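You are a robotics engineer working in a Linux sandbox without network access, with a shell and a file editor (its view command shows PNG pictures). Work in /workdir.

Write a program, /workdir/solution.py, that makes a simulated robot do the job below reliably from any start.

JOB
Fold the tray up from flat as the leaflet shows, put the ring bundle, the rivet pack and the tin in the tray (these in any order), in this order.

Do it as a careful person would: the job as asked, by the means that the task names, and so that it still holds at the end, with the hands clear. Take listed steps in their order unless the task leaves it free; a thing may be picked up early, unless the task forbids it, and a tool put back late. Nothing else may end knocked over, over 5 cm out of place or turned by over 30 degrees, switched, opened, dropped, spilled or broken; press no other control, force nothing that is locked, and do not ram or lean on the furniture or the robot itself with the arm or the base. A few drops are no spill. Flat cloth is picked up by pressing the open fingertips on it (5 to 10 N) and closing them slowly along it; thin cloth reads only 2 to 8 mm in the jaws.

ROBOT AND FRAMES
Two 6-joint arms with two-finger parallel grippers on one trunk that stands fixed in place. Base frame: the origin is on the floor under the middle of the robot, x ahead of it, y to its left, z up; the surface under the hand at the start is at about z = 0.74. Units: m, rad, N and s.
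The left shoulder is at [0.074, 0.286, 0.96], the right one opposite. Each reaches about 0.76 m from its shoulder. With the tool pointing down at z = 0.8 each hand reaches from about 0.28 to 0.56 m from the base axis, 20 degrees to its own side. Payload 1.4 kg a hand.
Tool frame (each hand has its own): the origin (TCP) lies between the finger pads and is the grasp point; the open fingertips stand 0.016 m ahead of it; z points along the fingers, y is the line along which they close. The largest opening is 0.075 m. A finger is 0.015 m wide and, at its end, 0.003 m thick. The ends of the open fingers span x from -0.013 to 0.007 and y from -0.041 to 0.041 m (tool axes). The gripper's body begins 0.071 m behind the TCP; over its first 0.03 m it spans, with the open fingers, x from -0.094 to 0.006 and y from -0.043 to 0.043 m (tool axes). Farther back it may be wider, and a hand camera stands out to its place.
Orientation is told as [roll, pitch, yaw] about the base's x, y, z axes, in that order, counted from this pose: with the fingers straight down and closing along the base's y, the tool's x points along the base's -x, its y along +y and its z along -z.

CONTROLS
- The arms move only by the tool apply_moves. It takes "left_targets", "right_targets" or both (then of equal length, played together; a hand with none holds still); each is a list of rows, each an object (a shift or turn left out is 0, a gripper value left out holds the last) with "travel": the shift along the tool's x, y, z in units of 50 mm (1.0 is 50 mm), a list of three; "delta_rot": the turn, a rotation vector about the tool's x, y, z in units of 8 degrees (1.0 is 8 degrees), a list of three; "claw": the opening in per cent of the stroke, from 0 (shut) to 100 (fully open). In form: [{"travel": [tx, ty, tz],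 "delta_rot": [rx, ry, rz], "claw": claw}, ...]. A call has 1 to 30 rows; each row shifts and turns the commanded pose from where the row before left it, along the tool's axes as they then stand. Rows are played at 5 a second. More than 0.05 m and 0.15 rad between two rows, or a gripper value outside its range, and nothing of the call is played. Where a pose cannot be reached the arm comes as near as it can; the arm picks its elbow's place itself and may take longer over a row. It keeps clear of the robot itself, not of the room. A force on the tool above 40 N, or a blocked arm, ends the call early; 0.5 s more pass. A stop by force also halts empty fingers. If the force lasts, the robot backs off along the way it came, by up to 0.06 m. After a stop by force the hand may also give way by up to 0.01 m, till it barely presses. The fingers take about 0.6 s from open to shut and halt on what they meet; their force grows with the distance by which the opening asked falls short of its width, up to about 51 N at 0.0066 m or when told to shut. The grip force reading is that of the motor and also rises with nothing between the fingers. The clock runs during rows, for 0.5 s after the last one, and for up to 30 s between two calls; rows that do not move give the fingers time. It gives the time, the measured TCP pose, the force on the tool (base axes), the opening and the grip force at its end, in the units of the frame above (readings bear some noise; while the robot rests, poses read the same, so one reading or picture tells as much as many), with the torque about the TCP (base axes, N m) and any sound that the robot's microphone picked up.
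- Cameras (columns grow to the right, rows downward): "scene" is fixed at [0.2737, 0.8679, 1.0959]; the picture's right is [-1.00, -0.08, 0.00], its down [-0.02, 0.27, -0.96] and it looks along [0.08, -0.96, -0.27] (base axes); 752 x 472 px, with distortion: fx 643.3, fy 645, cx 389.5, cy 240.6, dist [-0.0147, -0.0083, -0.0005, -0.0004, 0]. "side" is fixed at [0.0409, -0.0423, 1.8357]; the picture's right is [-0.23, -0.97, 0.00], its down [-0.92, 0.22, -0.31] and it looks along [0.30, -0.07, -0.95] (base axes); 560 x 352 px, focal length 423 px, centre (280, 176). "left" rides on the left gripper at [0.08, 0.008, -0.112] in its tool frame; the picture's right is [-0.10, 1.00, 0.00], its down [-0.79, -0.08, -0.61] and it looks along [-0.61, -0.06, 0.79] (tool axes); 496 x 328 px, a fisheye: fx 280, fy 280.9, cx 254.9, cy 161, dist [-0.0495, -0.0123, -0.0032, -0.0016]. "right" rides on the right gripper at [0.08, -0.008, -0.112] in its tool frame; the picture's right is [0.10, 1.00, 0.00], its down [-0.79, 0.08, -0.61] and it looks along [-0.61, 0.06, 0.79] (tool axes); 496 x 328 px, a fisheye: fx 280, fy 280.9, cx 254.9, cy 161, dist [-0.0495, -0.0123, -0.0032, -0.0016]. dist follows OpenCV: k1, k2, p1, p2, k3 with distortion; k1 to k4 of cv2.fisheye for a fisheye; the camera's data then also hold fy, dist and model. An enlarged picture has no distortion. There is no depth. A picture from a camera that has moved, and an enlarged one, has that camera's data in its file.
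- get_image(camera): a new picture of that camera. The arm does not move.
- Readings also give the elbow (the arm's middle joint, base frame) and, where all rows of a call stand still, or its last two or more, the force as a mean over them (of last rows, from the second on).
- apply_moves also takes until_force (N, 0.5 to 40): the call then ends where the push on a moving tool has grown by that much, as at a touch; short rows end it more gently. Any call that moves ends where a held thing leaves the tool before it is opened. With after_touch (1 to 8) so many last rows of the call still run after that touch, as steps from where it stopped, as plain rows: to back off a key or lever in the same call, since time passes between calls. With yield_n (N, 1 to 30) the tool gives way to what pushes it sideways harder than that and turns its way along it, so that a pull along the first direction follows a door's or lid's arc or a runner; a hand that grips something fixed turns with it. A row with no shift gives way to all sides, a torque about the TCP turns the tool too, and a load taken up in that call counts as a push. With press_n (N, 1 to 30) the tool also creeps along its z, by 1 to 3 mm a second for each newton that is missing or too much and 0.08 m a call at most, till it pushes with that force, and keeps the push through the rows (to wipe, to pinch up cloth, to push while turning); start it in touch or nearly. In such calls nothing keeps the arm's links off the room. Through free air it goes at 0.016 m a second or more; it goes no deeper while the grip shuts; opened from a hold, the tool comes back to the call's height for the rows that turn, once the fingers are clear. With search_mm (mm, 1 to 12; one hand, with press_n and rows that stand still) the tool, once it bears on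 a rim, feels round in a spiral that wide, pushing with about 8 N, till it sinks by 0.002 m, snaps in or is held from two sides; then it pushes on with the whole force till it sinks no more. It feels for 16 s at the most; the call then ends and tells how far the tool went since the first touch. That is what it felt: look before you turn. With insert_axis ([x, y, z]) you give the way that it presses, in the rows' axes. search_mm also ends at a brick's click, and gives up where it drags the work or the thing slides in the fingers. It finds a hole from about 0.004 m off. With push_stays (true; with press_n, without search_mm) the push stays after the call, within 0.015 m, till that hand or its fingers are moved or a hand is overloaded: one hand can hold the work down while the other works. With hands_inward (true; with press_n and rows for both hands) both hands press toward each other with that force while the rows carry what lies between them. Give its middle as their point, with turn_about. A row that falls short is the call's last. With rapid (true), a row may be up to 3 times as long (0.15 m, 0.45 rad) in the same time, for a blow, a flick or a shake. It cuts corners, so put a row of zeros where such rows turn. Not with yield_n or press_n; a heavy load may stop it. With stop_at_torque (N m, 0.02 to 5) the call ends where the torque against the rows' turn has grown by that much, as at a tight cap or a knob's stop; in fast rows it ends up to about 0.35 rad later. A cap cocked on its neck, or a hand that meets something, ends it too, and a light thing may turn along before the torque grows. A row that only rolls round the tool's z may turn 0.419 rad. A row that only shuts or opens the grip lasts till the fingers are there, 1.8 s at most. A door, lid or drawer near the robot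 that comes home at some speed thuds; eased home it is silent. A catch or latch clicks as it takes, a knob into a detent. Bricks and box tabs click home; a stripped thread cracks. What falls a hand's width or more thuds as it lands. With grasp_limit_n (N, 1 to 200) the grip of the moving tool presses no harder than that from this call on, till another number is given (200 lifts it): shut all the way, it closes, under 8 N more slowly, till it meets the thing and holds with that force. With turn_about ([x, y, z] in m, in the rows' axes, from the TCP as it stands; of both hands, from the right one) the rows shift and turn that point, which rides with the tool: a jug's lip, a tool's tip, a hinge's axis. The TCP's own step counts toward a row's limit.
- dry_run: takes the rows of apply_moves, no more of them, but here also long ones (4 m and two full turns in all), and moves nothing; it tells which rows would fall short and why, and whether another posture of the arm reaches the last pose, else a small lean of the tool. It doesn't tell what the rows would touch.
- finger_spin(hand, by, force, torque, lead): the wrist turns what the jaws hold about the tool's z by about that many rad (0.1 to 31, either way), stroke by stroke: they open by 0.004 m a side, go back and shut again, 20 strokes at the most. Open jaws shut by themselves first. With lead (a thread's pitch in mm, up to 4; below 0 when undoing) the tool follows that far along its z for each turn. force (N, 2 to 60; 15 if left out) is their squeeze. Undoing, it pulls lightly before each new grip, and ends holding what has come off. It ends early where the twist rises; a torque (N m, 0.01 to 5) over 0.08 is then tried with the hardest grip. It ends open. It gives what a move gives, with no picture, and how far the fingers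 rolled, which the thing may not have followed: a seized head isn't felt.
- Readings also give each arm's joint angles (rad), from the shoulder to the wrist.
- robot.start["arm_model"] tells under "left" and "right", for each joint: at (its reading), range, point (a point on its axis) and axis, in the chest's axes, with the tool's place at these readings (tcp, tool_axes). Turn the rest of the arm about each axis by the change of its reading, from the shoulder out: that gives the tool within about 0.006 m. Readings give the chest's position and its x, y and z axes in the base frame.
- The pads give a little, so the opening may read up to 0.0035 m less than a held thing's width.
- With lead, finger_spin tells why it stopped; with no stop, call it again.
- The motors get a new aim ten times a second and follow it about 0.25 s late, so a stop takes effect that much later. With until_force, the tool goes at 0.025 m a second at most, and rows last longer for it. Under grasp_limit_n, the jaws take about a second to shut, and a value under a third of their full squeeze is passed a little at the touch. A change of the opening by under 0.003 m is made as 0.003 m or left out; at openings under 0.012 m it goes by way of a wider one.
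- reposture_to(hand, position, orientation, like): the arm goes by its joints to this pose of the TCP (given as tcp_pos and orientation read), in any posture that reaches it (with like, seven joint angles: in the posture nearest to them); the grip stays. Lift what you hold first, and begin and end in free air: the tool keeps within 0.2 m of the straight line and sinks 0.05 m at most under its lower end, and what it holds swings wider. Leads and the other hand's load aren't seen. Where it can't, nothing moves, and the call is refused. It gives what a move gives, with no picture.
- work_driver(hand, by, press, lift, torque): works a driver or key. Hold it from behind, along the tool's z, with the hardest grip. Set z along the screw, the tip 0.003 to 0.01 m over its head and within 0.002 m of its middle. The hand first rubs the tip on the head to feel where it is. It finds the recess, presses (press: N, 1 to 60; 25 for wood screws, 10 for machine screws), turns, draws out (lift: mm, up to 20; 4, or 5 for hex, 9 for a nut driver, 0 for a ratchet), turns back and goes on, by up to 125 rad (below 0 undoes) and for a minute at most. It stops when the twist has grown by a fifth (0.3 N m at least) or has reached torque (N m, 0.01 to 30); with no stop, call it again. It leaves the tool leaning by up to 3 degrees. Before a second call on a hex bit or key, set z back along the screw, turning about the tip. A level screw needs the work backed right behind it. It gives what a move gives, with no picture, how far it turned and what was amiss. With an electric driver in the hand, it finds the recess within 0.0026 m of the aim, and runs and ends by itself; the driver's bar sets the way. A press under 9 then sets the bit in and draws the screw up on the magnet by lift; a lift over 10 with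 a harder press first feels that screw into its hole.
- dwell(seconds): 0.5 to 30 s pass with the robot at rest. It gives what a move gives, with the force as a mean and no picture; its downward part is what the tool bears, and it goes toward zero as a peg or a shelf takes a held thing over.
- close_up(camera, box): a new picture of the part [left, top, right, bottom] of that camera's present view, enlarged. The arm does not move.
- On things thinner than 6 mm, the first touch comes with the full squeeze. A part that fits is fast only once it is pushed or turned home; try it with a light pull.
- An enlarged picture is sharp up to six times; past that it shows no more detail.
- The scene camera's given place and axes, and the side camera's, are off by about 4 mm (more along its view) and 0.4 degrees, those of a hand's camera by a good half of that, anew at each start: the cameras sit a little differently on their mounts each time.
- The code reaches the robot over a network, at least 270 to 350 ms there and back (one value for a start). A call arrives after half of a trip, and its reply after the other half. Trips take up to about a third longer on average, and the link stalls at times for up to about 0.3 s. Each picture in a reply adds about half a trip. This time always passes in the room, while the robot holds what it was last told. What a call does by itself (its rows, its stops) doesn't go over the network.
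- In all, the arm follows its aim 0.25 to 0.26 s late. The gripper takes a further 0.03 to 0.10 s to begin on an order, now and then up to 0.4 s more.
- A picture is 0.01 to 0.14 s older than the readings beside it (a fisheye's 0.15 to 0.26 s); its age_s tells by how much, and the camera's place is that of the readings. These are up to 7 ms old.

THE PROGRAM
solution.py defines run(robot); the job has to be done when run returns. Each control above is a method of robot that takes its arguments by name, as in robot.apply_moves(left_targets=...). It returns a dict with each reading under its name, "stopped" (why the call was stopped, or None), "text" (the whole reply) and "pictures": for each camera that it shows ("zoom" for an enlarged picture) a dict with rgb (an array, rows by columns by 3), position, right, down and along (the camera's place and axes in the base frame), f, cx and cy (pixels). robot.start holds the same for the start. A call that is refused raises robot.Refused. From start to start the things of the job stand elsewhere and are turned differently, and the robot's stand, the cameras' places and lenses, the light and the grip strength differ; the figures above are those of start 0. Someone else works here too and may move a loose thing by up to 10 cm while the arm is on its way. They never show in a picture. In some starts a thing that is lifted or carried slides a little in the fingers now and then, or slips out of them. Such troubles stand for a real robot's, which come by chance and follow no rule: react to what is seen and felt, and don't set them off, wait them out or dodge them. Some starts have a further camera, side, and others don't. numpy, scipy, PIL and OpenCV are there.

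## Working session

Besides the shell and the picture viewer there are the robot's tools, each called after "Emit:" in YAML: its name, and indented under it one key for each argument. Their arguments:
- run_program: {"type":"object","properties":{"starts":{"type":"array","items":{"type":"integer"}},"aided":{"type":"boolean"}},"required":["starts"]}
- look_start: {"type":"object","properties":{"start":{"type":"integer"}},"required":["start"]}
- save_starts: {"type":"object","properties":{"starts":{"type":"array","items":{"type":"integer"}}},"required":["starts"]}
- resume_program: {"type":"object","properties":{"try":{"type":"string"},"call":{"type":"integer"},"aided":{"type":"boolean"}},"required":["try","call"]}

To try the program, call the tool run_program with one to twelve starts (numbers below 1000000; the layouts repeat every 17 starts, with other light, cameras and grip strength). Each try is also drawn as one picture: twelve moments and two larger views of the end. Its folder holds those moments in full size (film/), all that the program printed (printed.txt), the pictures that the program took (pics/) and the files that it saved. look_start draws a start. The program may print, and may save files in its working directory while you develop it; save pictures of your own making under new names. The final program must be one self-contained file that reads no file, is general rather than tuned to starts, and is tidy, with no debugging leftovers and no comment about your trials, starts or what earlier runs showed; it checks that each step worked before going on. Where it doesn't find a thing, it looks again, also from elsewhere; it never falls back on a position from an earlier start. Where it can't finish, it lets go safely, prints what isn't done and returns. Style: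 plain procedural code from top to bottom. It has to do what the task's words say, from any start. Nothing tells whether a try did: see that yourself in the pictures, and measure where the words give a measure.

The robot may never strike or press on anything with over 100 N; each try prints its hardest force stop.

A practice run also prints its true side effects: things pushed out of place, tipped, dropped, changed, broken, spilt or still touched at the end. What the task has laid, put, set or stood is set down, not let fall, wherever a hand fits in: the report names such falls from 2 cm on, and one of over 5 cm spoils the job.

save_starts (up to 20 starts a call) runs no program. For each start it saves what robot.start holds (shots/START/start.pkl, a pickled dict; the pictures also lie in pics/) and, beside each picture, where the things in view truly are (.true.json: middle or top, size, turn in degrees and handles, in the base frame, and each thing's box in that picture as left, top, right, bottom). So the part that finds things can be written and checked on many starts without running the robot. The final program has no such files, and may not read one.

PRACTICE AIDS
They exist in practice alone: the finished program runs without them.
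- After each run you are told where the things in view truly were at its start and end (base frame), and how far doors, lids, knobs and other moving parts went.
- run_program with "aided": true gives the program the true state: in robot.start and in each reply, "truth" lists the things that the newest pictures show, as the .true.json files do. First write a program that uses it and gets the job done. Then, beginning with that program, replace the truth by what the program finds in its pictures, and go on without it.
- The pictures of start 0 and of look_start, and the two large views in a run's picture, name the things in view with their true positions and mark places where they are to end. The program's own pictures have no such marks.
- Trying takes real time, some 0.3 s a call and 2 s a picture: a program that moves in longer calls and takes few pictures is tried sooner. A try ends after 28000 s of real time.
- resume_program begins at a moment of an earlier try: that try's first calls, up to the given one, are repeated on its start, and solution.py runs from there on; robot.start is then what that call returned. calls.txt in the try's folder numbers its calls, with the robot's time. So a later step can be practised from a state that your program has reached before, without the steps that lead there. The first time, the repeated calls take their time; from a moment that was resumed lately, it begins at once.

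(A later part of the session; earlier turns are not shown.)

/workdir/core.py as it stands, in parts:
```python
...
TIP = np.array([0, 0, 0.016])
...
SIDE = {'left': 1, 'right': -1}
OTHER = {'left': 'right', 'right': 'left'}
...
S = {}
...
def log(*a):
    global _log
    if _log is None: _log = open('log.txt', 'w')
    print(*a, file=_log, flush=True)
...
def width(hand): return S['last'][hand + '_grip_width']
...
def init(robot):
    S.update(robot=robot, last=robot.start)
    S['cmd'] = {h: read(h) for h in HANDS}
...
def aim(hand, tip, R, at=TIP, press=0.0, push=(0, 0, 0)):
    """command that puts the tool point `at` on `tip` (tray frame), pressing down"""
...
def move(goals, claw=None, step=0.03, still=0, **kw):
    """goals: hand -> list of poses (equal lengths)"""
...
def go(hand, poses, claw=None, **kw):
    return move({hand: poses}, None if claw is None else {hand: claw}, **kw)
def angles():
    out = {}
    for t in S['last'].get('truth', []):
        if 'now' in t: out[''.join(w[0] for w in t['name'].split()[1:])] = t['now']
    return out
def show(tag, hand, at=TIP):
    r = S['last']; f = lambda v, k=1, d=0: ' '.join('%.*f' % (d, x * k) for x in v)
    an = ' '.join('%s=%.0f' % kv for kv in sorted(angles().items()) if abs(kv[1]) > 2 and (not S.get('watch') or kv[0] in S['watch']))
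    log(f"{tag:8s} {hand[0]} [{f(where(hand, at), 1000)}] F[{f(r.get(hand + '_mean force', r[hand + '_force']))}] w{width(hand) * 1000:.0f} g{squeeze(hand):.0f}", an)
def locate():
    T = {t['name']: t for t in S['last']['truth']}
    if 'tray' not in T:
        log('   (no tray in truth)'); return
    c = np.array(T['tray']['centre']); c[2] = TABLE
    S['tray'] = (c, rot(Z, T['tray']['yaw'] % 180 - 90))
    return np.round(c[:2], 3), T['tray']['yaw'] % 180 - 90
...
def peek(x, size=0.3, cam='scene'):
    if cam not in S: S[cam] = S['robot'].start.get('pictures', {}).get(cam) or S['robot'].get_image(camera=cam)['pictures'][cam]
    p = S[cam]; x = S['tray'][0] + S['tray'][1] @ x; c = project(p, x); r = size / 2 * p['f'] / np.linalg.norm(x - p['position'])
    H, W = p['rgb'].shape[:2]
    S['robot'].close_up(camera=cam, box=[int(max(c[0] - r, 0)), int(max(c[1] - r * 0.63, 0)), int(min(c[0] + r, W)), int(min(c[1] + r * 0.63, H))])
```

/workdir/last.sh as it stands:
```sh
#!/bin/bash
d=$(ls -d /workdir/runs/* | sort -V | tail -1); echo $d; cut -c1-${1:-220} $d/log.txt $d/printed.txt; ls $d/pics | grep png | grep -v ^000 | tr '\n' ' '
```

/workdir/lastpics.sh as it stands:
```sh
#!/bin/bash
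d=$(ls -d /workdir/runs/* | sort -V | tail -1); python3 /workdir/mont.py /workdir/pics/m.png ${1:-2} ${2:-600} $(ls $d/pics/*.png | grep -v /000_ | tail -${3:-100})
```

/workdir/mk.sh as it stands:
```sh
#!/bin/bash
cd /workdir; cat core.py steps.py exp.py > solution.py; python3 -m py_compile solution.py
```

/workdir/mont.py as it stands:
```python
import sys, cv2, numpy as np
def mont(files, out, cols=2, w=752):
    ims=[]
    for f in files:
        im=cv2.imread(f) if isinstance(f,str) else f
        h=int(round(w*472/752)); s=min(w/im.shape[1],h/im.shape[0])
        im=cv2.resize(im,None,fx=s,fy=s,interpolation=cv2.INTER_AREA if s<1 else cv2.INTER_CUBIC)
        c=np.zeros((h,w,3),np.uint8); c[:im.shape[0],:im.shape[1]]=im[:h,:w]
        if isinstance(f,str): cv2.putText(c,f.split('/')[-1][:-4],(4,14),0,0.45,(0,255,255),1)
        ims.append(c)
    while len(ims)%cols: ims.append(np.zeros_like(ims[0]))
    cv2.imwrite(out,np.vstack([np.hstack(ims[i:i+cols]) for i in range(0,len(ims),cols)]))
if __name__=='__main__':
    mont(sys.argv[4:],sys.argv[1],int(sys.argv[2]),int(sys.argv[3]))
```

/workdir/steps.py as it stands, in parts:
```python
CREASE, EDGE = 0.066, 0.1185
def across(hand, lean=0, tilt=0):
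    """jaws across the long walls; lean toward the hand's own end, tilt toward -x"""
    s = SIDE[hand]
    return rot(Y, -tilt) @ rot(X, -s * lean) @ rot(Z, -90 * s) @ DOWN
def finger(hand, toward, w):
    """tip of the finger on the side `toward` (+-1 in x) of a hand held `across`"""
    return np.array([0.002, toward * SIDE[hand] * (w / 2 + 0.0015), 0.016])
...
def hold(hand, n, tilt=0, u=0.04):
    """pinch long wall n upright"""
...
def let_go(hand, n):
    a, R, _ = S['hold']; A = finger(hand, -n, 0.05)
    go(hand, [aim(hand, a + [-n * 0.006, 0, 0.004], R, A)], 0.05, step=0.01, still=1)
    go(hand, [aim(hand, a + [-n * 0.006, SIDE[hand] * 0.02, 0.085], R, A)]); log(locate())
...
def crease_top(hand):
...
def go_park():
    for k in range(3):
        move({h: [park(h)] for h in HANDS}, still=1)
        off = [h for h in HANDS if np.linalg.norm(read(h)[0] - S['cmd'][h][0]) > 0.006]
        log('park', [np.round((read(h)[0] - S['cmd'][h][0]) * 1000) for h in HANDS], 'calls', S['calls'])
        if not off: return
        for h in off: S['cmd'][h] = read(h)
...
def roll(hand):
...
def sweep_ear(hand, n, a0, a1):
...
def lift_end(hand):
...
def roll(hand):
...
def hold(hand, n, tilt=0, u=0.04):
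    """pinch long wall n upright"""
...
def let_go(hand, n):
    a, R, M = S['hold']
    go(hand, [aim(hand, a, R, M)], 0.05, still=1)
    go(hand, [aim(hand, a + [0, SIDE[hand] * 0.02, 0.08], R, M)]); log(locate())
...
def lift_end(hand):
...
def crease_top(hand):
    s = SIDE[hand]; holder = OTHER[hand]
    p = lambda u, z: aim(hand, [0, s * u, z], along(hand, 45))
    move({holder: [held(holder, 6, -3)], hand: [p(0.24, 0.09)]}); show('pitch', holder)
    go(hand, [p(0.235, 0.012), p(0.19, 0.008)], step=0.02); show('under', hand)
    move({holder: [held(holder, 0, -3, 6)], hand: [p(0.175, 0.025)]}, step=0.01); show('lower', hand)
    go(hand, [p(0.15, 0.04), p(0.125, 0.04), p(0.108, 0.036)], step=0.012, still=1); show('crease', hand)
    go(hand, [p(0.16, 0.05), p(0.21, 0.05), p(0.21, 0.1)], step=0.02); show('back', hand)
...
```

View /workdir/pics/m.png

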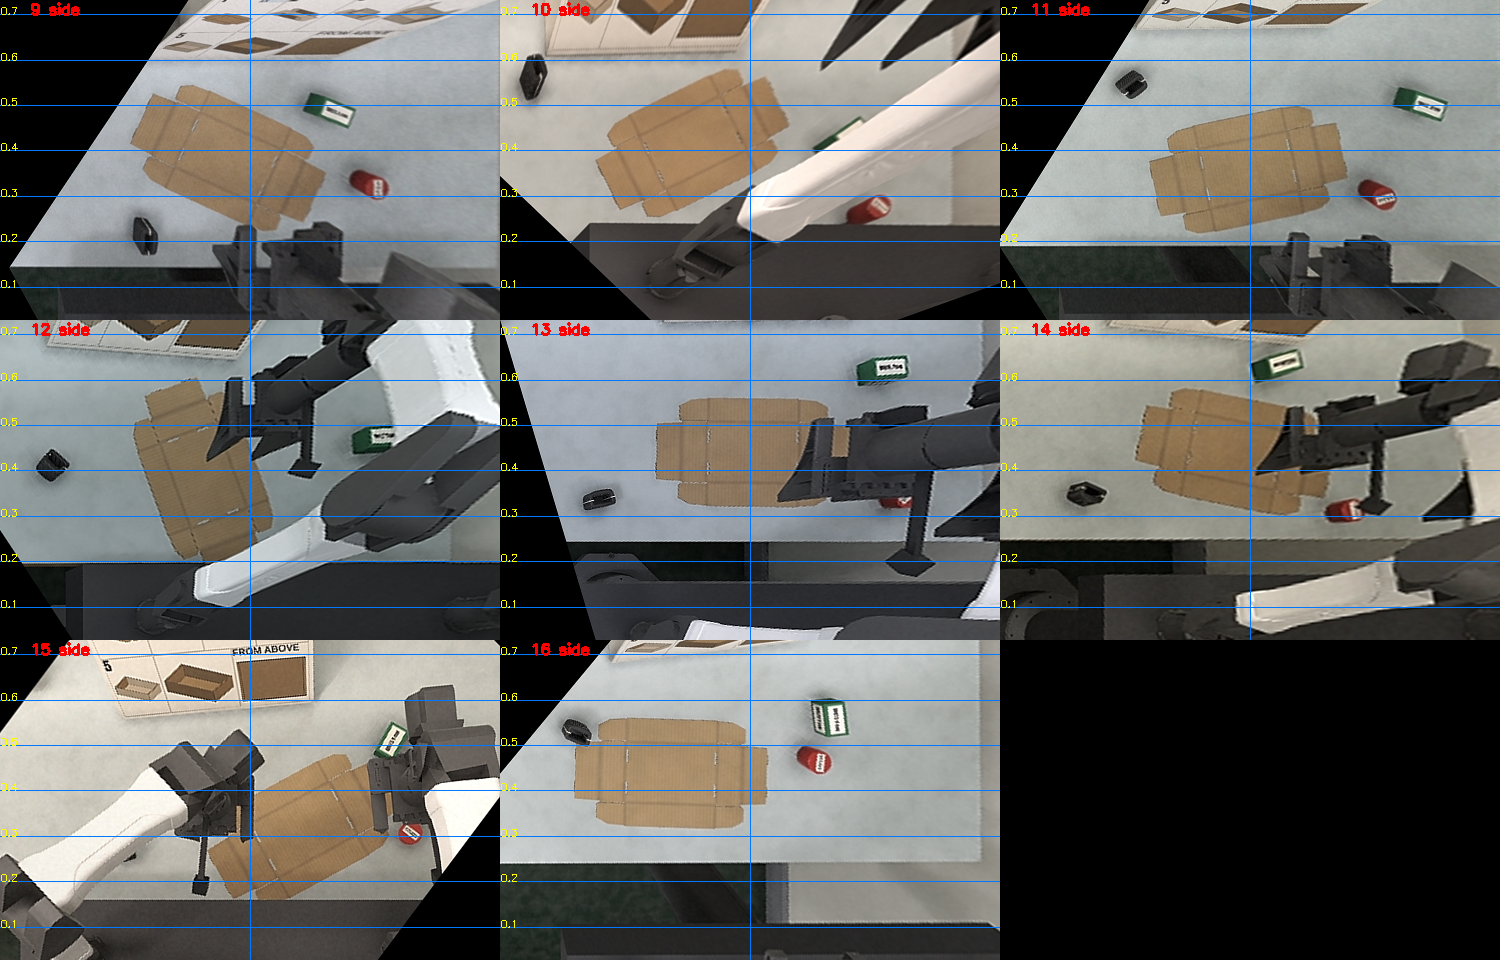

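```bash
cd /workdir; cat calfit.py; sed -n '110,156p' lib.py; cat start0/pics/000_right.json | head -c 900; echo; python3 mont.py pics/m.png 4 400 shots/{0,4,8,12}/pics/000_left.png shots/{0,4,8,12}/pics/000_right.png shots/{1,3,14,15}/pics/000_right.png; nproc
```

```text
from lib import *
import sys
def grav(h,q):
    # unit-free gravity levers
    s=1.0 if h=='right' else -1.0
    pts=lambda q: None
    p4=q[1]+q[2]+q[3]
    g4=np.sin(p4)*(0.074+0.06*np.sin(q[4]))*1.0
    g3=g4*1.0+np.sin(q[1]+q[2]-0.24)*0.252*2.0
    g2=g3+np.sin(q[1])*0.264*3.2
    g5=np.cos(p4)*np.cos(q[4])*0.06
    return np.array([0,g2,g3,g4,g5,0])*9.81
for run in sys.argv[1:]:
  c,yaw,data=pickle.load(open(run+'/cal.pkl','rb'))
  if 'start0' in run: yaw=91.7
  for h in ('right','left'):
    D=[]
    for hh,pic,r,cmd in data:
        if hh!=h: continue
        e=card_edge(pic)
        if len(e)<150: continue
        x,m,n,N=fit_hand(pic,read(h,r)[0],c,yaw,e)
        if m>0.4: continue
        pose=read(h,r); q=ik(h,pose)
        d=rays(pic,e[::3])@axes(pic).T@pose[1]; o=pose[1].T@(pic['position']-pose[0])
        tq=ik(h,(pose[0]+x[:3],Rot.from_rotvec(x[3:]).as_matrix()@pose[1]))-q
        D.append((q,d,o,ik(h,cmd)-q,x,tq))
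    print(run,h,len(D))
    if '0' in run[-1]:
      for q,d,o,dq,x,tq in D: print('  q',np.round(q,1),'dq',np.round(np.degrees(tq),1),'lag',np.round(np.degrees(dq),1))
    B=rot(UP,yaw)
    def poses(x,use):
        out=[]
        for q,d,o,dq,_,_ in D:
            p,R=fk(h,q+x[:6]+use[0]*x[12:18]*grav(h,q)*0.1+use[1]*x[18:24]*np.tanh(dq/0.002))
            out.append((p+use[2]*(R@x[6:9])+use[3]*x[24:27],R@Rot.from_rotvec(use[2]*x[9:12]).as_matrix()))
        return out
    def res(x,use):
        rr=[]
        for (p,R),(q,d,o,dq,_,_) in zip(poses(x,use),D):
            oo=p+R@o; dd=d@R.T; k=(0.742-oo[2])/np.minimum(dd[:,2],-0.05)
            rr.append(outline_distance(((oo+dd*k[:,None]-c)@B)[:,:2])/k*280)
        return np.r_[np.concatenate(rr),x/0.05]
    for use in ((0,0,0,0),(0,0,1,0),(1,0,1,0),(1,1,1,0),(1,1,1,1)):
        x=np.zeros(27)
        for sc in (8,1): x=least_squares(res,x,args=(use,),loss='soft_l1',f_scale=sc,max_nfev=15).x
        err=[(p-(fk(h,q)[0]+xx[:3]))*1000 for (p,R),(q,_,_,_,xx,_) in zip(poses(x,use),D)]
        print(use,'px %.2f'%np.median(np.abs(res(x,use))),'mm',np.round(np.median(np.abs(err),0),1),'off',np.round(np.degrees(x[:6]),1),'tool',np.round(x[6:9]*1000,1),np.round(np.degrees(x[9:12]),1),'g',np.round(np.degrees(x[13:17])*.1,2),'b',np.round(np.degrees(x[18:24]),2),np.round(x[24:]*1000,1))
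QUARTER = np.array([(0, 118.5), (99.5, 118.5), (99.5, 117), (135, 114.5), (159.3, 101), (159.3, 72), (155.5, 68), (153.5, 68), (153.5, 64), (207, 61), (207, 48), (209, 46), (209, 24), (207, 22), (207, 0)]) / 1000
def outline_distance(uv):
    p = np.abs(uv)[:, None]
    a, d = QUARTER[:-1], np.diff(QUARTER, axis=0)
    t = np.clip(((p - a) * d).sum(-1) / (d * d).sum(-1), 0, 1)
    off = p - a - t[..., None] * d
    dist = np.linalg.norm(off, axis=-1); k = dist.argmin(1); i = np.arange(len(k))
    return dist[i, k] * np.sign(d[k, 0] * off[i, k, 1] - d[k, 1] * off[i, k, 0])
def axes(pic):
    return np.column_stack([pic['right'], pic['down'], pic['along']])
def rays(pic, px):
    K = np.array([[pic['f'], 0, pic['cx']], [0, pic.get('fy', pic['f']), pic['cy']], [0, 0, 1.0]])
    px = np.asarray(px, float).reshape(-1, 1, 2)
    if pic.get('model') == 'fisheye':
        n = cv2.fisheye.undistortPoints(px, K, np.asarray(pic['dist'], float))
    else:
        n = cv2.undistortPoints(px, K, np.asarray(pic.get('dist', np.zeros(5)), float))
    d = np.c_[n.reshape(-1, 2), np.ones(len(px))]
    return d / np.linalg.norm(d, axis=1)[:, None]
def card_edge(pic):
    im = cv2.GaussianBlur(pic['rgb'].astype(np.float32), (0, 0), 0.8) + 1
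    lum = im.mean(2); warm = np.log(im[..., 0] / im[..., 2])
    grey = np.percentile(warm[lum > 0.6 * np.percentile(lum, 90)], 10)
    mask = ((warm > grey + 0.33) & (lum > 45)).astype(np.uint8)
    n, lab, st, _ = cv2.connectedComponentsWithStats(cv2.morphologyEx(mask, cv2.MORPH_CLOSE, np.ones((5, 5), np.uint8)))
    mask = (lab == 1 + st[1:, 4].argmax()).astype(np.uint8)
    c = max(cv2.findContours(mask, cv2.RETR_EXTERNAL, cv2.CHAIN_APPROX_NONE)[0], key=len)[:, 0].astype(float)
    t = np.roll(c, -3, 0) - np.roll(c, 3, 0); nrm = np.c_[-t[:, 1], t[:, 0]] / (np.linalg.norm(t, axis=1)[:, None] + 1e-9)
    s = np.arange(-4, 4.01, 0.25); pts = c[:, None] + nrm[:, None] * s[:, None]
    samp = lambda ch: map_coordinates(ch, [pts[..., 1], pts[..., 0]], order=1, cval=0)
    b = samp(im[..., 0] - np.exp(grey) * im[..., 2]); l = samp(lum)
    ok = (l[:, -1] > 0.8 * l[:, 0]) & (l[:, 0] > 40) & (b[:, -1] < 0.45 * b[:, 0])
    frac = np.clip((b - b[:, -1:]) / (b[:, :1] - b[:, -1:] + 1e-6), 0, 1).mean(1)
    return (c + nrm * (frac * 8.25 - 4.125)[:, None])[ok]
def fit_hand(pic, tcp, centre, yaw, edge=None):
    """true pose of the hand given the blank's place: returns shift and turn about the TCP"""
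    d = rays(pic, card_edge(pic) if edge is None else edge) @ axes(pic).T
    B = rot(UP, yaw)
    def res(x):
        Q = Rot.from_rotvec(x[3:]).as_matrix(); o = tcp + x[:3] + Q @ (pic['position'] - tcp); dd = d @ Q.T
        k = (0.742 - o[2]) / np.minimum(dd[:, 2], -0.05)
        return np.r_[outline_distance(((o + dd * k[:, None] - centre) @ B)[:, :2]) / k * 280, x[:3] / 0.01, x[3:] / 0.1]
    x = np.zeros(6)
    for sc in (10, 3, 0.7):
        x = least_squares(res, x, loss='cauchy', f_scale=sc, x_scale=[0.01] * 3 + [0.05] * 3).x
    r = res(x)[:-6]
    return x, np.median(np.abs(r)), (np.abs(r) < 1).sum(), len(r)
{"position": [0.198, -0.1924, 1.1278], "right": [-0.094, 0.9956, 0.0006], "down": [0.788, 0.0741, 0.6113], "along": [0.6085, 0.0579, -0.7915], "f": 280.0, "cx": 254.9, "cy": 161.0, "fy": 280.9, "dist": [-0.0495, -0.0123, -0.0032, -0.0016], "model": "fisheye", "age_s": 0.182}
2
```

View /workdir/pics/m.png

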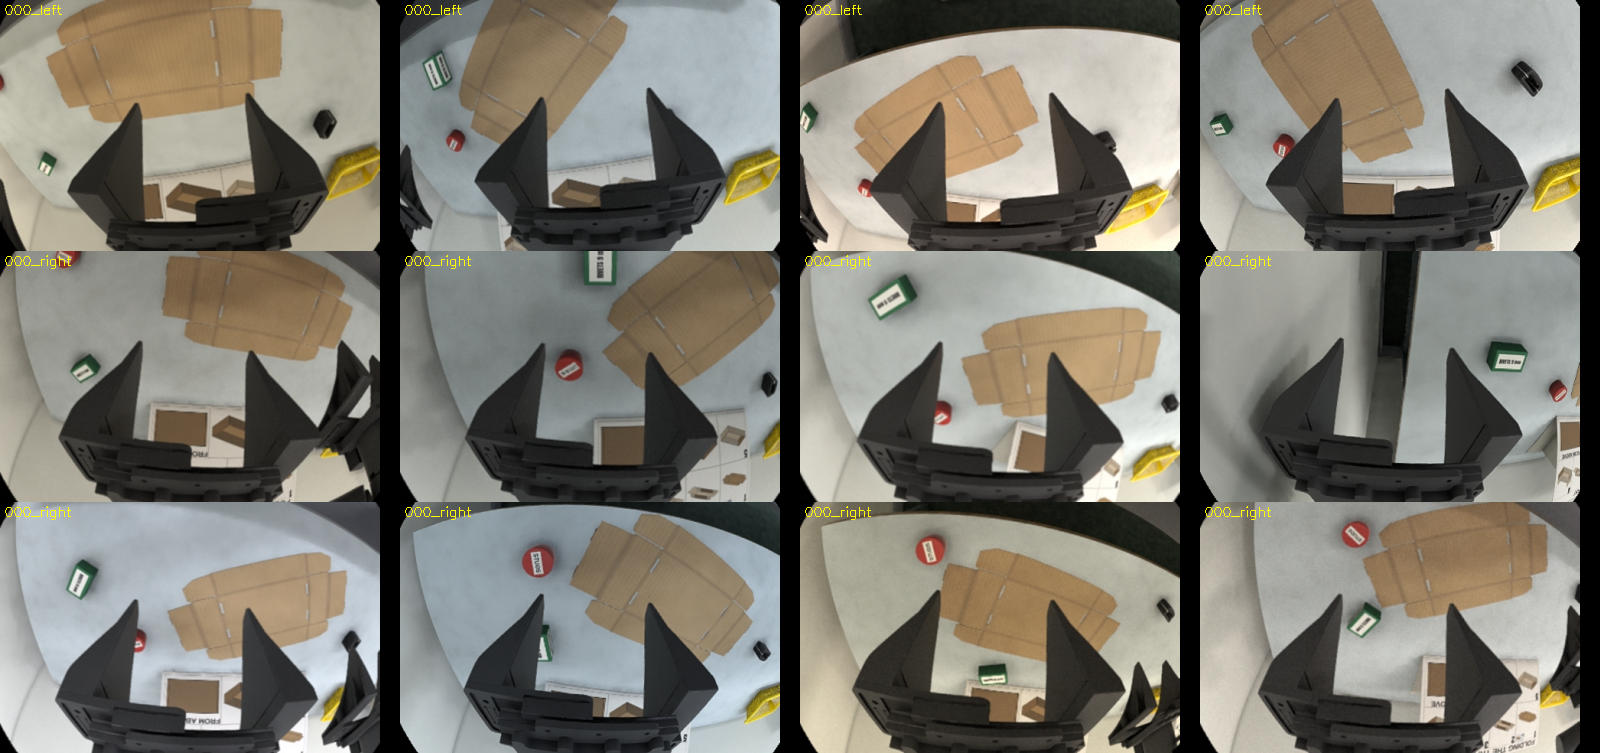

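```bash
cd /workdir; cat > exp.py <<'E'
def run(robot):
    init(robot); log(locate()); S['watch'] = 'fw bw lfe lbe low lwt liw'.split()
    hold('left', 1, -5, 0.07); sweep_ear('right', 1, -35, 170); let_go('left', 1); log(S['calls'])
    hold('left', -1, -4, 0.07); S['held'] = (-1, 0.07); sweep_ear('right', -1, -35, 115); crease_top('right'); sweep_ear('right', -1, 30, 170); log(S['calls'])
    lift_end('right'); log(S['calls']); roll('right'); let_go('left', -1); go_park(); show('end', 'left')
E
./mk.sh
```

```text
(no output)
```

Emit:
resume_program:
  try: "037_start0"
  call: 63
  aided: true

```text
start 0: the program ran to its end; ended at 280 s after 49 calls; force stops 0; side effects: none; picture: runs/050_start0/film.png
truly, at the start (base frame, m): tray middle [0.313, -0.029, 0.741], turned 92.0 degrees; ring bundle middle [0.479, 0.303, 0.761], turned 171.0 degrees; tray inside top [0.309, -0.029, 0.742], turned 92.0 degrees; rivet pack middle [0.542, -0.419, 0.756], turned 128.0 degrees; tin middle [0.258, -0.441, 0.756], turned -117.0 degrees; tray right outer wall middle [0.308, 0.098, 0.741], turned to 0.0 degrees (shut 90.0, open 0.0); tray right back ear middle [0.218, 0.096, 0.741], turned to 0.0 degrees (shut 90.0, open 0.0); tray back wall middle [0.221, -0.032, 0.741], turned to 0.0 degrees (shut 90.0, open 0.0); tray right wall top middle [0.307, 0.126, 0.741], turned to 0.0 degrees (shut 90.0, open 0.0); tray right inner wall middle [0.306, 0.154, 0.741], turned to 0.0 degrees (shut 90.0, open 0.0); tray right front ear middle [0.399, 0.102, 0.741], turned to 0.0 degrees (shut 90.0, open 0.0); tray front wall middle [0.405, -0.026, 0.741], turned to 0.0 degrees (shut 90.0, open 0.0); tray left wall top middle [0.318, -0.184,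 0.741], turned to 0.0 degrees (shut 90.0, open 0.0); tray left outer wall middle [0.317, -0.156, 0.741], turned to 0.0 degrees (shut 90.0, open 0.0); tray left inner wall middle [0.319, -0.212, 0.741], turned to 0.0 degrees (shut 90.0, open 0.0); tray left back ear middle [0.226, -0.16, 0.741], turned to 0.0 degrees (shut 90.0, open 0.0)
truly, at the end (base frame, m): tray middle [0.359, 0.006, 0.741], turned 95.0 degrees; ring bundle middle [0.479, 0.303, 0.761], turned 171.0 degrees; tray inside top [0.355, 0.006, 0.742], turned 95.0 degrees; rivet pack middle [0.542, -0.419, 0.756], turned 128.0 degrees; tin middle [0.258, -0.441, 0.756], turned -117.0 degrees; tray left inner wall middle [0.369, -0.109, 0.807], turned to 9.9 degrees (shut 90.0, open 0.0); tray left wall top middle [0.37, -0.125, 0.784], turned to 64.2 degrees (shut 90.0, open 0.0); tray right inner wall middle [0.343, 0.189, 0.743], turned to -0.0 degrees (shut 90.0, open 0.0); tray right wall top middle [0.346, 0.161, 0.742], turned to 1.3 degrees (shut 90.0, open 0.0); tray left outer wall middle [0.369, -0.11, 0.762], turned to 52.4 degrees (shut 90.0, open 0.0); tray right back ear middle [0.275, 0.127, 0.764], turned to -0.5 degrees (shut 90.0, open 0.0); tray right front ear middle [0.422, 0.14, 0.764], turned to -1.1 degrees (shut 90.0, open 0.0); tray right outer wall middle [0.348, 0.133, 0.741], turned to 0.8 degrees (shut 90.0, open 0.0); tray left back ear middle [0.322, -0.094, 0.773], turned to 92.5 degrees (shut 90.0, open 0.0); tray left front ear middle [0.413, -0.087, 0.773], turned to 91.2 degrees (shut 90.0, open 0.0); tray back wall middle [0.286, 0.0, 0.766], turned to 73.5 degrees (shut 90.0, open 0.0)
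truly, parts that move: tray right outer wall turns from 90 (shut) to 0 (open) degrees: 0 at the start, 0 to 1.8 on the way, 0.8 at the end; tray right back ear turns from 90 (shut) to 0 (open) degrees: 0 at the start, -4.1 to 0 on the way, -0.5 at the end; tray back wall turns from 90 (shut) to 0 (open) degrees: 0 at the start, 0 to 139.8 on the way, 73.5 at the end; tray right wall top turns from 90 (shut) to 0 (open) degrees: 0 at the start, 0 to 2.6 on the way, 1.3 at the end; tray right inner wall turns from 90 (shut) to 0 (open) degrees: 0 at the start, 0 to 0 on the way, -0 at the end; tray right front ear turns from 90 (shut) to 0 (open) degrees: 0 at the start, -1.3 to 0.1 on the way, -1.1 at the end; tray front wall turns from 90 (shut) to 0 (open) degrees: 0 at the start, 0 to 137.8 on the way, 72.4 at the end; tray left wall top turns from 90 (shut) to 0 (open) degrees: 0 at the start, 0 to 123.9 on the way, 64.2 at the end
```

```bash
cd /workdir; ./last.sh 200 | tail -32
```

```text
pitch    l [-63 69 17] F[-0 -0 4] w1 g51 bw=85 fw=72 lbe=67
under    r [-1 -193 7] F[5 -4 -3] w0 g39 bw=85 lbe=67 lfe=91
lower    r [0 -179 23] F[3 -3 -1] w0 g39 bw=86 lbe=67 lfe=91 liw=11 low=12 lwt=12
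crease   r [-0 -111 36] F[-0 -2 2] w0 g40 bw=86 lbe=81 lfe=91 liw=11 low=7 lwt=124
back     r [-4 -209 98] F[2 1 -3] w0 g39 bw=86 fw=72 lbe=67 liw=3 lwt=63
out      r [-47 -134 25] F[4 -0 -2] w0 g39 bw=86 lbe=67 lfe=91 liw=3 lwt=63
in       r [-52 -55 26] F[4 0 -1] w0 g39 bw=86 fw=72 lbe=172 lfe=91 liw=3 lwt=63
off      r [-36 -124 87] F[-2 0 -2] w0 g40 bw=86 lbe=92 lfe=91 liw=3 lwt=63
27
pitch    l [-62 74 15] F[0 -2 4] w1 g51 bw=88 lbe=92 lfe=91 liw=3 lwt=63
under    r [-0 -140 4] F[2 -2 -1] w0 g40 bw=88 lbe=92 lfe=91 liw=3 lwt=63
lower    r [-1 -140 4] F[1 -1 -1] w0 g39 bw=90 lbe=92 lfe=91 liw=3 low=13 lwt=63
raise    r [-2 -125 28] F[2 -3 -1] w0 g39 bw=89 lbe=92 lfe=91 liw=3 low=46 lwt=63
raise    r [-4 -100 35] F[1 -2 -1] w0 g39 bw=89 fw=72 lbe=92 lfe=91 liw=3 low=80 lwt=63
back     r [-2 -188 28] F[-2 0 1] w0 g40 bw=89 lbe=92 lfe=91 liw=3 low=38 lwt=63
(array([0.359, 0.005]), 4.0)
34
ready    r [-2 -189 26] F[-3 1 2] w45 g0 bw=89 lbe=92 lfe=91 liw=3 low=38 lwt=63
roll     r [-4 -138 25] F[3 -2 -0] w45 g0 bw=89 lbe=92 lfe=91 liw=4 low=56 lwt=78
roll     r [-3 -116 32] F[-2 -0 -1] w45 g0 bw=89 fw=72 lbe=92 lfe=91 liw=4 low=66 lwt=80
roll     r [-4 -100 36] F[7 -3 -3] w46 g0 bw=89 fw=72 lbe=93 lfe=105 liw=3 low=90 lwt=59
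shut     r [-2 -99 41] F[1 -3 1] w43 g0 bw=89 fw=76 lbe=111 lfe=114 liw=8 low=91 lwt=70
shut     r [-1 -100 54] F[-3 -5 8] w39 g0 bw=89 fw=79 lbe=117 lfe=116 liw=13 low=91 lwt=71
shut     r [-0 -98 50] F[-2 -5 13] w33 g12 bw=89 fw=85 lbe=141 lfe=121 liw=23 low=91 lwt=72
shut     r [-0 -98 50] F[-0 -4 18] w26 g19 bw=89 fw=87 lbe=147 lfe=122 liw=16 low=92 lwt=80
shut     r [2 -95 53] F[1 -1 20] w0 g40 bw=89 fw=86 lbe=113 lfe=120 liw=2 low=91 lwt=90
ease     r [4 -93 53] F[-1 -2 20] w2 g1 bw=89 fw=87 lbe=99 lfe=119 liw=3 low=91 lwt=91
open     r [4 -92 46] F[-2 -2 16] w40 g0 bw=89 fw=92 lbe=92 lfe=116 liw=19 low=85 lwt=89
up       r [0 -97 88] F[5 2 -1] w40 g0 bw=89 fw=72 lbe=92 lfe=92 liw=10 low=52 lwt=65
(array([0.359, 0.006]), 5.0)
park [array([-1.,  1.,  1.]), array([-2.,  1., -3.])] calls 49
end      l [-1 241 131] F[0 -1 0] w50 g0 bw=74 lbe=92 lfe=91 liw=10 low=52 lwt=64
ls: cannot access '/workdir/runs/050_start0/pics': No such file or directory
```

```bash
cd /workdir
cat >> steps.py <<'E'
def flatten3(n, hand='right', force=22, wait=0):
    other = OTHER[hand]
    R = lambda t: across(hand, 15, n * t); A = lambda w: finger(hand, -n, w)
    a = lambda z: np.array([n * (CREASE - 0.044), SIDE[hand] * 0.07, z])
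    p = lambda t, w, f=0, press=15: aim(hand, a(0.002), R(t), A(w), press, -n * f * X)
    q = lambda z, press=0, r=0.034, u=0.075: aim(other, [n * (CREASE - r), SIDE[other] * u, z], across(other, 25), TIP, press)
    move({hand: [aim(hand, a(0.085), R(0), A(0.075))], other: [q(0.09, 0, 0.034, 0.1)]}, {hand: 0.075, other: 0}, grasp_limit_n=200)
    go(hand, [aim(hand, a(0.012), R(0), A(0.075)), aim(hand, a(0.002), R(0), A(0.075)), p(0, 0.075)], step=0.015); show('down', hand, A(0.075))
    go(hand, [p(0, w, f) for w, f in ((0.07, 0), (0.065, 1), (0.06, 2), (0.055, 2), (0.05, 2), (0.045, 2))], (0.075, 0.045), still=1)
    go(hand, [p(t, 0.045, 2) for t in (10, 20, 30)]); show('tilt', hand, A(width(hand)))
    go(hand, [p(30, w, 2) for w in (0.04, 0.035, 0.03, 0.026)], (0.045, 0.026), still=2); show('close', hand, A(width(hand))); log(locate())
    go(other, [q(0.05), q(0.022), q(0.02, 8)], step=0.012); show('pin', other)
    go(hand, [aim(hand, a(0.004), R(30), A(0.026)), aim(hand, a(0.004), R(30), A(0.05))], (0.026, 0.05))
    go(hand, [aim(hand, a(0.09) + SIDE[hand] * 0.04 * Y, R(0), A(0.05))]); show('away', other)
    for f in (12, 17, force):
        go(other, [q(0.008, f, 0.04)], step=0.008, still=2); show('press', other)
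    if wait: S['last'] = S['robot'].dwell(seconds=wait); show('dwell', other)
    peek(np.array([n * 0.04, 0.1, 0.01]), 0.2)
    go(other, [q(0.008, 0, 0.04), q(0.03, 0, 0.038), q(0.09, 0, 0.038)], step=0.01, still=2); show('off', other); log(locate())
E
cat > exp.py <<'E'
def run(robot):
    init(robot); log(locate())
    flatten3(-1); flatten3(1, wait=20); go_park(); show('end', 'left')
E
./mk.sh
```

```text
(no output)
```

Emit:
resume_program:
  try: "029_start0"
  call: 48
  aided: true

```text
start 0: the program ran to its end; ended at 214 s after 29 calls; force stops 0; side effects: none; picture: runs/051_start0/film.png
truly, at the start (base frame, m): tray middle [0.313, -0.029, 0.741], turned 92.0 degrees; ring bundle middle [0.479, 0.303, 0.761], turned 171.0 degrees; tray inside top [0.309, -0.029, 0.742], turned 92.0 degrees; rivet pack middle [0.542, -0.419, 0.756], turned 128.0 degrees; tin middle [0.258, -0.441, 0.756], turned -117.0 degrees; tray right outer wall middle [0.308, 0.098, 0.741], turned to 0.0 degrees (shut 90.0, open 0.0); tray right back ear middle [0.218, 0.096, 0.741], turned to 0.0 degrees (shut 90.0, open 0.0); tray back wall middle [0.221, -0.032, 0.741], turned to 0.0 degrees (shut 90.0, open 0.0); tray right wall top middle [0.307, 0.126, 0.741], turned to 0.0 degrees (shut 90.0, open 0.0); tray right inner wall middle [0.306, 0.154, 0.741], turned to 0.0 degrees (shut 90.0, open 0.0); tray right front ear middle [0.399, 0.102, 0.741], turned to 0.0 degrees (shut 90.0, open 0.0); tray front wall middle [0.405, -0.026, 0.741], turned to 0.0 degrees (shut 90.0, open 0.0); tray left wall top middle [0.318, -0.184, 0.741], turned to 0.0 degrees (shut 90.0, open 0.0); tray left outer wall middle [0.317, -0.156, 0.741], turned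 to 0.0 degrees (shut 90.0, open 0.0); tray left inner wall middle [0.319, -0.212, 0.741], turned to 0.0 degrees (shut 90.0, open 0.0); tray left back ear middle [0.226, -0.16, 0.741], turned to 0.0 degrees (shut 90.0, open 0.0)
truly, at the end (base frame, m): tray middle [0.373, -0.018, 0.741], turned 88.0 degrees; ring bundle middle [0.479, 0.303, 0.761], turned 171.0 degrees; tray inside top [0.369, -0.018, 0.742], turned 88.0 degrees; rivet pack middle [0.542, -0.419, 0.756], turned 128.0 degrees; tin middle [0.258, -0.441, 0.756], turned -117.0 degrees; tray right inner wall middle [0.38, 0.165, 0.741], turned to -0.0 degrees (shut 90.0, open 0.0); tray left inner wall middle [0.366, -0.201, 0.741], turned to -0.0 degrees (shut 90.0, open 0.0); tray right wall top middle [0.379, 0.137, 0.741], turned to 0.1 degrees (shut 90.0, open 0.0); tray left wall top middle [0.367, -0.173, 0.741], turned to 0.0 degrees (shut 90.0, open 0.0); tray right back ear middle [0.308, 0.112, 0.765], turned to 1.3 degrees (shut 90.0, open 0.0); tray left back ear middle [0.297, -0.143, 0.765], turned to -1.1 degrees (shut 90.0, open 0.0); tray right outer wall middle [0.378, 0.109, 0.741], turned to 0.0 degrees (shut 90.0, open 0.0); tray right front ear middle [0.46, 0.097, 0.769], turned to -45.9 degrees (shut 90.0, open 0.0); tray left outer wall middle [0.368, -0.145, 0.741], turned to 0.0 degrees (shut 90.0, open 0.0); tray left front ear middle [0.451, -0.14, 0.769], turned to -45.9 degrees (shut 90.0, open 0.0); tray front wall middle [0.434, -0.021, 0.767], turned to 100.4 degrees (shut 90.0, open 0.0)
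truly, parts that move: tray right outer wall turns from 90 (shut) to 0 (open) degrees: 0 at the start, 0 to 0.3 on the way, 0 at the end; tray right back ear turns from 90 (shut) to 0 (open) degrees: 0 at the start, -6.1 to 1.9 on the way, 1.3 at the end; tray back wall turns from 90 (shut) to 0 (open) degrees: 0 at the start, 0 to 140.1 on the way, 79.1 at the end; tray right wall top turns from 90 (shut) to 0 (open) degrees: 0 at the start, 0 to 0.1 on the way, 0.1 at the end; tray right inner wall turns from 90 (shut) to 0 (open) degrees: 0 at the start, 0 to 0 on the way, -0 at the end; tray right front ear turns from 90 (shut) to 0 (open) degrees: 0 at the start, -80.2 to 0.1 on the way, -45.9 at the end; tray front wall turns from 90 (shut) to 0 (open) degrees: 0 at the start, 0 to 167.3 on the way, 100.4 at the end; tray left wall top turns from 90 (shut) to 0 (open) degrees: 0 at the start, 0 to 0 on the way, 0 at the end
```

```bash
cd /workdir; ./last.sh 200 | tail -32; ./lastpics.sh 2 600 2
```

```text
/workdir/runs/051_start0
(array([ 0.356, -0.002]), 1.0)
down     r [-23 -73 1] F[-4 -0 15] w75 g0 bw=61
tilt     r [-21 -71 3] F[-9 -2 17] w45 g0 bw=110 fw=62
close    r [-23 -70 3] F[-5 -1 16] w27 g2 bw=138 fw=62
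(array([ 0.355, -0.002]), 1.0)
pin      l [-55 85 12] F[0 -1 3] w0 g36 bw=140 fw=62 lbe=-6 rbe=-6
away     l [-49 88 10] F[-1 -0 2] w0 g36 bw=83
press    l [-50 92 3] F[-5 3 14] w0 g36 bw=82
press    l [-50 93 2] F[-0 1 17] w0 g36 bw=81
press    l [-50 94 2] F[-1 0 23] w0 g36 bw=81
off      l [-28 74 90] F[-0 -0 -2] w0 g36 bw=79
(array([ 0.395, -0.017]), -11.0)
down     r [22 -71 3] F[-2 1 16] w75 g0 fw=62
tilt     r [18 -71 2] F[1 -0 18] w44 g0 bw=79 fw=114
close    r [23 -72 2] F[2 -0 15] w26 g2 bw=79 fw=141 lfe=-7 rfe=-7
(array([ 0.396, -0.017]), -11.0)
pin      l [41 75 23] F[1 -1 7] w0 g36 fw=144 lfe=-13 rfe=-13
away     l [41 75 22] F[1 0 5] w0 g35 bw=79 fw=145 lfe=-10 rfe=-10
press    l [43 75 16] F[2 -0 13] w0 g36 bw=79 fw=150 lfe=-17 rfe=-17
press    l [41 76 14] F[0 0 16] w0 g36 bw=79 fw=152 lfe=-25 rfe=-25
press    l [39 77 11] F[1 -1 20] w0 g36 bw=79 fw=156 lfe=-35 rfe=-35
dwell    l [38 77 7] F[0 -0 19] w0 g36 bw=79 fw=167 lfe=-80 rfe=-80
off      l [29 75 88] F[-1 1 -2] w0 g36 fw=100 lfe=-46 rfe=-46
(array([ 0.373, -0.018]), -2.0)
park [array([ 2., -4.,  0.]), array([-0., -0., -2.])] calls 25
end      l [2 236 130] F[2 -1 0] w0 g36 fw=100 lfe=-46 rfe=-46
082_scene.png 083_zoom.png 101_zoom.png 
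```

```bash
cd /workdir
cat >> steps.py <<'E'
def flatten4(n, hand='right', c=0.044, untilt=(), waits=1):
    R = lambda t: across(hand, 15, n * t); A = lambda w: finger(hand, -n, w)
    a = lambda z: np.array([n * (CREASE - c), SIDE[hand] * 0.02, z])
    p = lambda t, w, f=0, press=15: aim(hand, a(0.002), R(t), A(w), press, -n * f * X)
    go(hand, [aim(hand, a(0.085), R(0), A(0.075))], 0.075, grasp_limit_n=200)
    go(hand, [aim(hand, a(0.012), R(0), A(0.075)), aim(hand, a(0.002), R(0), A(0.075)), p(0, 0.075)], step=0.015); show('down', hand, A(0.075))
    go(hand, [p(0, w, f) for w, f in ((0.07, 0), (0.065, 1), (0.06, 2), (0.055, 2), (0.05, 2), (0.045, 2))], (0.075, 0.045), still=1)
    go(hand, [p(t, 0.045, 2) for t in (10, 20, 30)]); show('tilt', hand, A(width(hand)))
    go(hand, [p(30, w, 2) for w in (0.04, 0.035, 0.03, 0.026)], (0.045, 0.026), still=2); show('close', hand, A(width(hand)))
    t = 30
    for t in untilt:
        go(hand, [p(t, 0.026, 2, 19)], still=1); show('untilt', hand, A(width(hand)))
    for k in range(waits):
        S['last'] = S['robot'].dwell(seconds=30); show('dwell', hand, A(width(hand)))
    go(hand, [p(30, 0.026, 2)])
    go(hand, [p(30 - 30 * k, 0.026 + 0.049 * k, 0, 10) for k in np.linspace(0.125, 1, 8)], (0.026, 0.075))
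    go(hand, [aim(hand, a(0.002), R(0), A(0.075)), aim(hand, a(0.085), R(0), A(0.075))], step=0.02); show('off', hand); log(locate())
E
cat > exp.py <<'E'
import time
def run(robot):
    init(robot); log(locate())
    flatten4(-1, untilt=(22, 14, 6), waits=0); t = time.time(); flatten4(1, waits=3); log(time.time() - t)
    S['last'] = robot.dwell(seconds=30); show('end', 'left'); log(angles())
E
./mk.sh
```

```text
(no output)
```

Emit:
resume_program:
  try: "029_start0"
  call: 48
  aided: true

```text
start 0: the program ran to its end; ended at 297 s after 23 calls; force stops 0; side effects: none; picture: runs/052_start0/film.png
truly, at the start (base frame, m): tray middle [0.313, -0.029, 0.741], turned 92.0 degrees; ring bundle middle [0.479, 0.303, 0.761], turned 171.0 degrees; tray inside top [0.309, -0.029, 0.742], turned 92.0 degrees; rivet pack middle [0.542, -0.419, 0.756], turned 128.0 degrees; tin middle [0.258, -0.441, 0.756], turned -117.0 degrees; tray right outer wall middle [0.308, 0.098, 0.741], turned to 0.0 degrees (shut 90.0, open 0.0); tray right back ear middle [0.218, 0.096, 0.741], turned to 0.0 degrees (shut 90.0, open 0.0); tray back wall middle [0.221, -0.032, 0.741], turned to 0.0 degrees (shut 90.0, open 0.0); tray right wall top middle [0.307, 0.126, 0.741], turned to 0.0 degrees (shut 90.0, open 0.0); tray right inner wall middle [0.306, 0.154, 0.741], turned to 0.0 degrees (shut 90.0, open 0.0); tray right front ear middle [0.399, 0.102, 0.741], turned to 0.0 degrees (shut 90.0, open 0.0); tray front wall middle [0.405, -0.026, 0.741], turned to 0.0 degrees (shut 90.0, open 0.0); tray left wall top middle [0.318, -0.184, 0.741], turned to 0.0 degrees (shut 90.0, open 0.0); tray left outer wall middle [0.317, -0.156, 0.741],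 turned to 0.0 degrees (shut 90.0, open 0.0); tray left inner wall middle [0.319, -0.212, 0.741], turned to 0.0 degrees (shut 90.0, open 0.0); tray left back ear middle [0.226, -0.16, 0.741], turned to 0.0 degrees (shut 90.0, open 0.0)
truly, at the end (base frame, m): tray middle [0.396, -0.004, 0.741], turned 87.0 degrees; ring bundle middle [0.479, 0.303, 0.761], turned 171.0 degrees; tray inside top [0.392, -0.004, 0.742], turned 87.0 degrees; rivet pack middle [0.542, -0.419, 0.756], turned 128.0 degrees; tin middle [0.258, -0.441, 0.756], turned -117.0 degrees; tray front wall middle [0.468, -0.007, 0.766], turned to 76.1 degrees (shut 90.0, open 0.0); tray left front ear middle [0.462, -0.135, 0.765], turned to 0.1 degrees (shut 90.0, open 0.0); tray back wall middle [0.326, 0.0, 0.767], turned to 81.9 degrees (shut 90.0, open 0.0); tray left outer wall middle [0.39, -0.131, 0.741], turned to 0.0 degrees (shut 90.0, open 0.0); tray right inner wall middle [0.405, 0.179, 0.741], turned to -0.0 degrees (shut 90.0, open 0.0); tray right front ear middle [0.474, 0.12, 0.765], turned to 0.1 degrees (shut 90.0, open 0.0); tray right back ear middle [0.33, 0.127, 0.765], turned to -4.5 degrees (shut 90.0, open 0.0); tray left wall top middle [0.389, -0.159, 0.741], turned to 0.0 degrees (shut 90.0, open 0.0); tray right wall top middle [0.403, 0.151, 0.741], turned to 0.0 degrees (shut 90.0, open 0.0); tray left back ear middle [0.319, -0.128, 0.765], turned to -4.4 degrees (shut 90.0, open 0.0); tray right outer wall middle [0.402, 0.123, 0.741], turned to 0.1 degrees (shut 90.0, open 0.0)
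truly, parts that move: tray right outer wall turns from 90 (shut) to 0 (open) degrees: 0 at the start, 0 to 0.1 on the way, 0.1 at the end; tray right back ear turns from 90 (shut) to 0 (open) degrees: 0 at the start, -16.8 to 0 on the way, -4.5 at the end; tray back wall turns from 90 (shut) to 0 (open) degrees: 0 at the start, 0 to 145.7 on the way, 81.9 at the end; tray right wall top turns from 90 (shut) to 0 (open) degrees: 0 at the start, 0 to 0.1 on the way, 0 at the end; tray right inner wall turns from 90 (shut) to 0 (open) degrees: 0 at the start, 0 to 0 on the way, -0 at the end; tray right front ear turns from 90 (shut) to 0 (open) degrees: 0 at the start, 0 to 0.1 on the way, 0.1 at the end; tray front wall turns from 90 (shut) to 0 (open) degrees: 0 at the start, 0 to 128.4 on the way, 76.1 at the end; tray left wall top turns from 90 (shut) to 0 (open) degrees: 0 at the start, 0 to 0 on the way, 0 at the end
```

```bash
cd /workdir; ./last.sh 200 | tail -32
```

```text
/workdir/runs/052_start0
(array([ 0.356, -0.002]), 1.0)
down     r [-22 -20 3] F[0 2 18] w75 g0 bw=61 fw=62
tilt     r [-19 -19 4] F[-6 -3 18] w44 g0 bw=112 fw=62
close    r [-21 -18 4] F[-4 -1 16] w27 g3 bw=140 fw=62 lbe=-4 rbe=-4
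untilt   r [-22 -18 4] F[0 1 19] w27 g2 bw=143 fw=62 lbe=-11 rbe=-11
untilt   r [-25 -19 4] F[1 1 20] w27 g4 bw=146 fw=62 lbe=-17 rbe=-17
untilt   r [-28 -19 5] F[1 1 21] w28 g8 bw=143 fw=62 lbe=-10 rbe=-10
   STOP stopped in row 3 (right hand): the held thing left the tool; the commanded pose is now the measured one
off      r [-58 -21 74] F[1 1 -2] w70 g0 bw=82 fw=62 lbe=-4 rbe=-4
(array([ 0.394, -0.004]), -3.0)
down     r [31 -19 4] F[1 2 18] w75 g1 bw=82 fw=62 lbe=-4 rbe=-4
tilt     r [28 -21 3] F[-1 1 19] w44 g0 bw=82 fw=107 lbe=-4 rbe=-4
close    r [31 -22 3] F[-2 -1 18] w26 g0 bw=82 fw=128 lbe=-4 rbe=-4
dwell    r [31 -21 3] F[-2 -1 19] w26 g0 bw=82 fw=128 lbe=-4 rbe=-4
dwell    r [31 -21 3] F[-2 -1 19] w26 g0 bw=82 fw=128 lbe=-4 rbe=-4
dwell    r [32 -21 3] F[-2 -1 18] w26 g0 bw=82 fw=128 lbe=-4 rbe=-4
off      r [65 -19 79] F[0 -1 -1] w69 g0 bw=82 fw=76 lbe=-4 rbe=-4
(array([ 0.396, -0.004]), -3.0)
366.5481424331665
end      l [-49 246 128] F[-0 -0 0] w75 g0 bw=82 fw=76 lbe=-4 rbe=-4
{'fw': 76.1, 'lfe': 0.1, 'bw': 81.9, 'low': 0.0, 'riw': -0.0, 'rfe': 0.1, 'rbe': -4.5, 'lwt': 0.0, 'rwt': 0.0, 'lbe': -4.4, 'row': 0.1}ls: cannot access '/workdir/runs/052_start0/pics': No such file or directory
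```

```bash
cd /workdir
for r in 042 045 049 050 051 052; do d=$(ls -d runs/${r}_*); echo $d $(stat -c '%y' $d/solution.py $d/log.txt $d/film.png | cut -c12-19); done; stat -c '%y' solution.py
```

```text
runs/042_start0 15:38:42 15:47:32 00:00:00
runs/045_start0 16:29:24 16:40:18 00:00:00
runs/049_start0 17:11:28 17:25:02 00:00:00
runs/050_start0 17:30:23 17:54:23 00:00:00
runs/051_start0 17:55:57 18:12:03 00:00:00
runs/052_start0 18:13:04 18:21:22 00:00:00
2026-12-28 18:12:49.595086453 +0000
```

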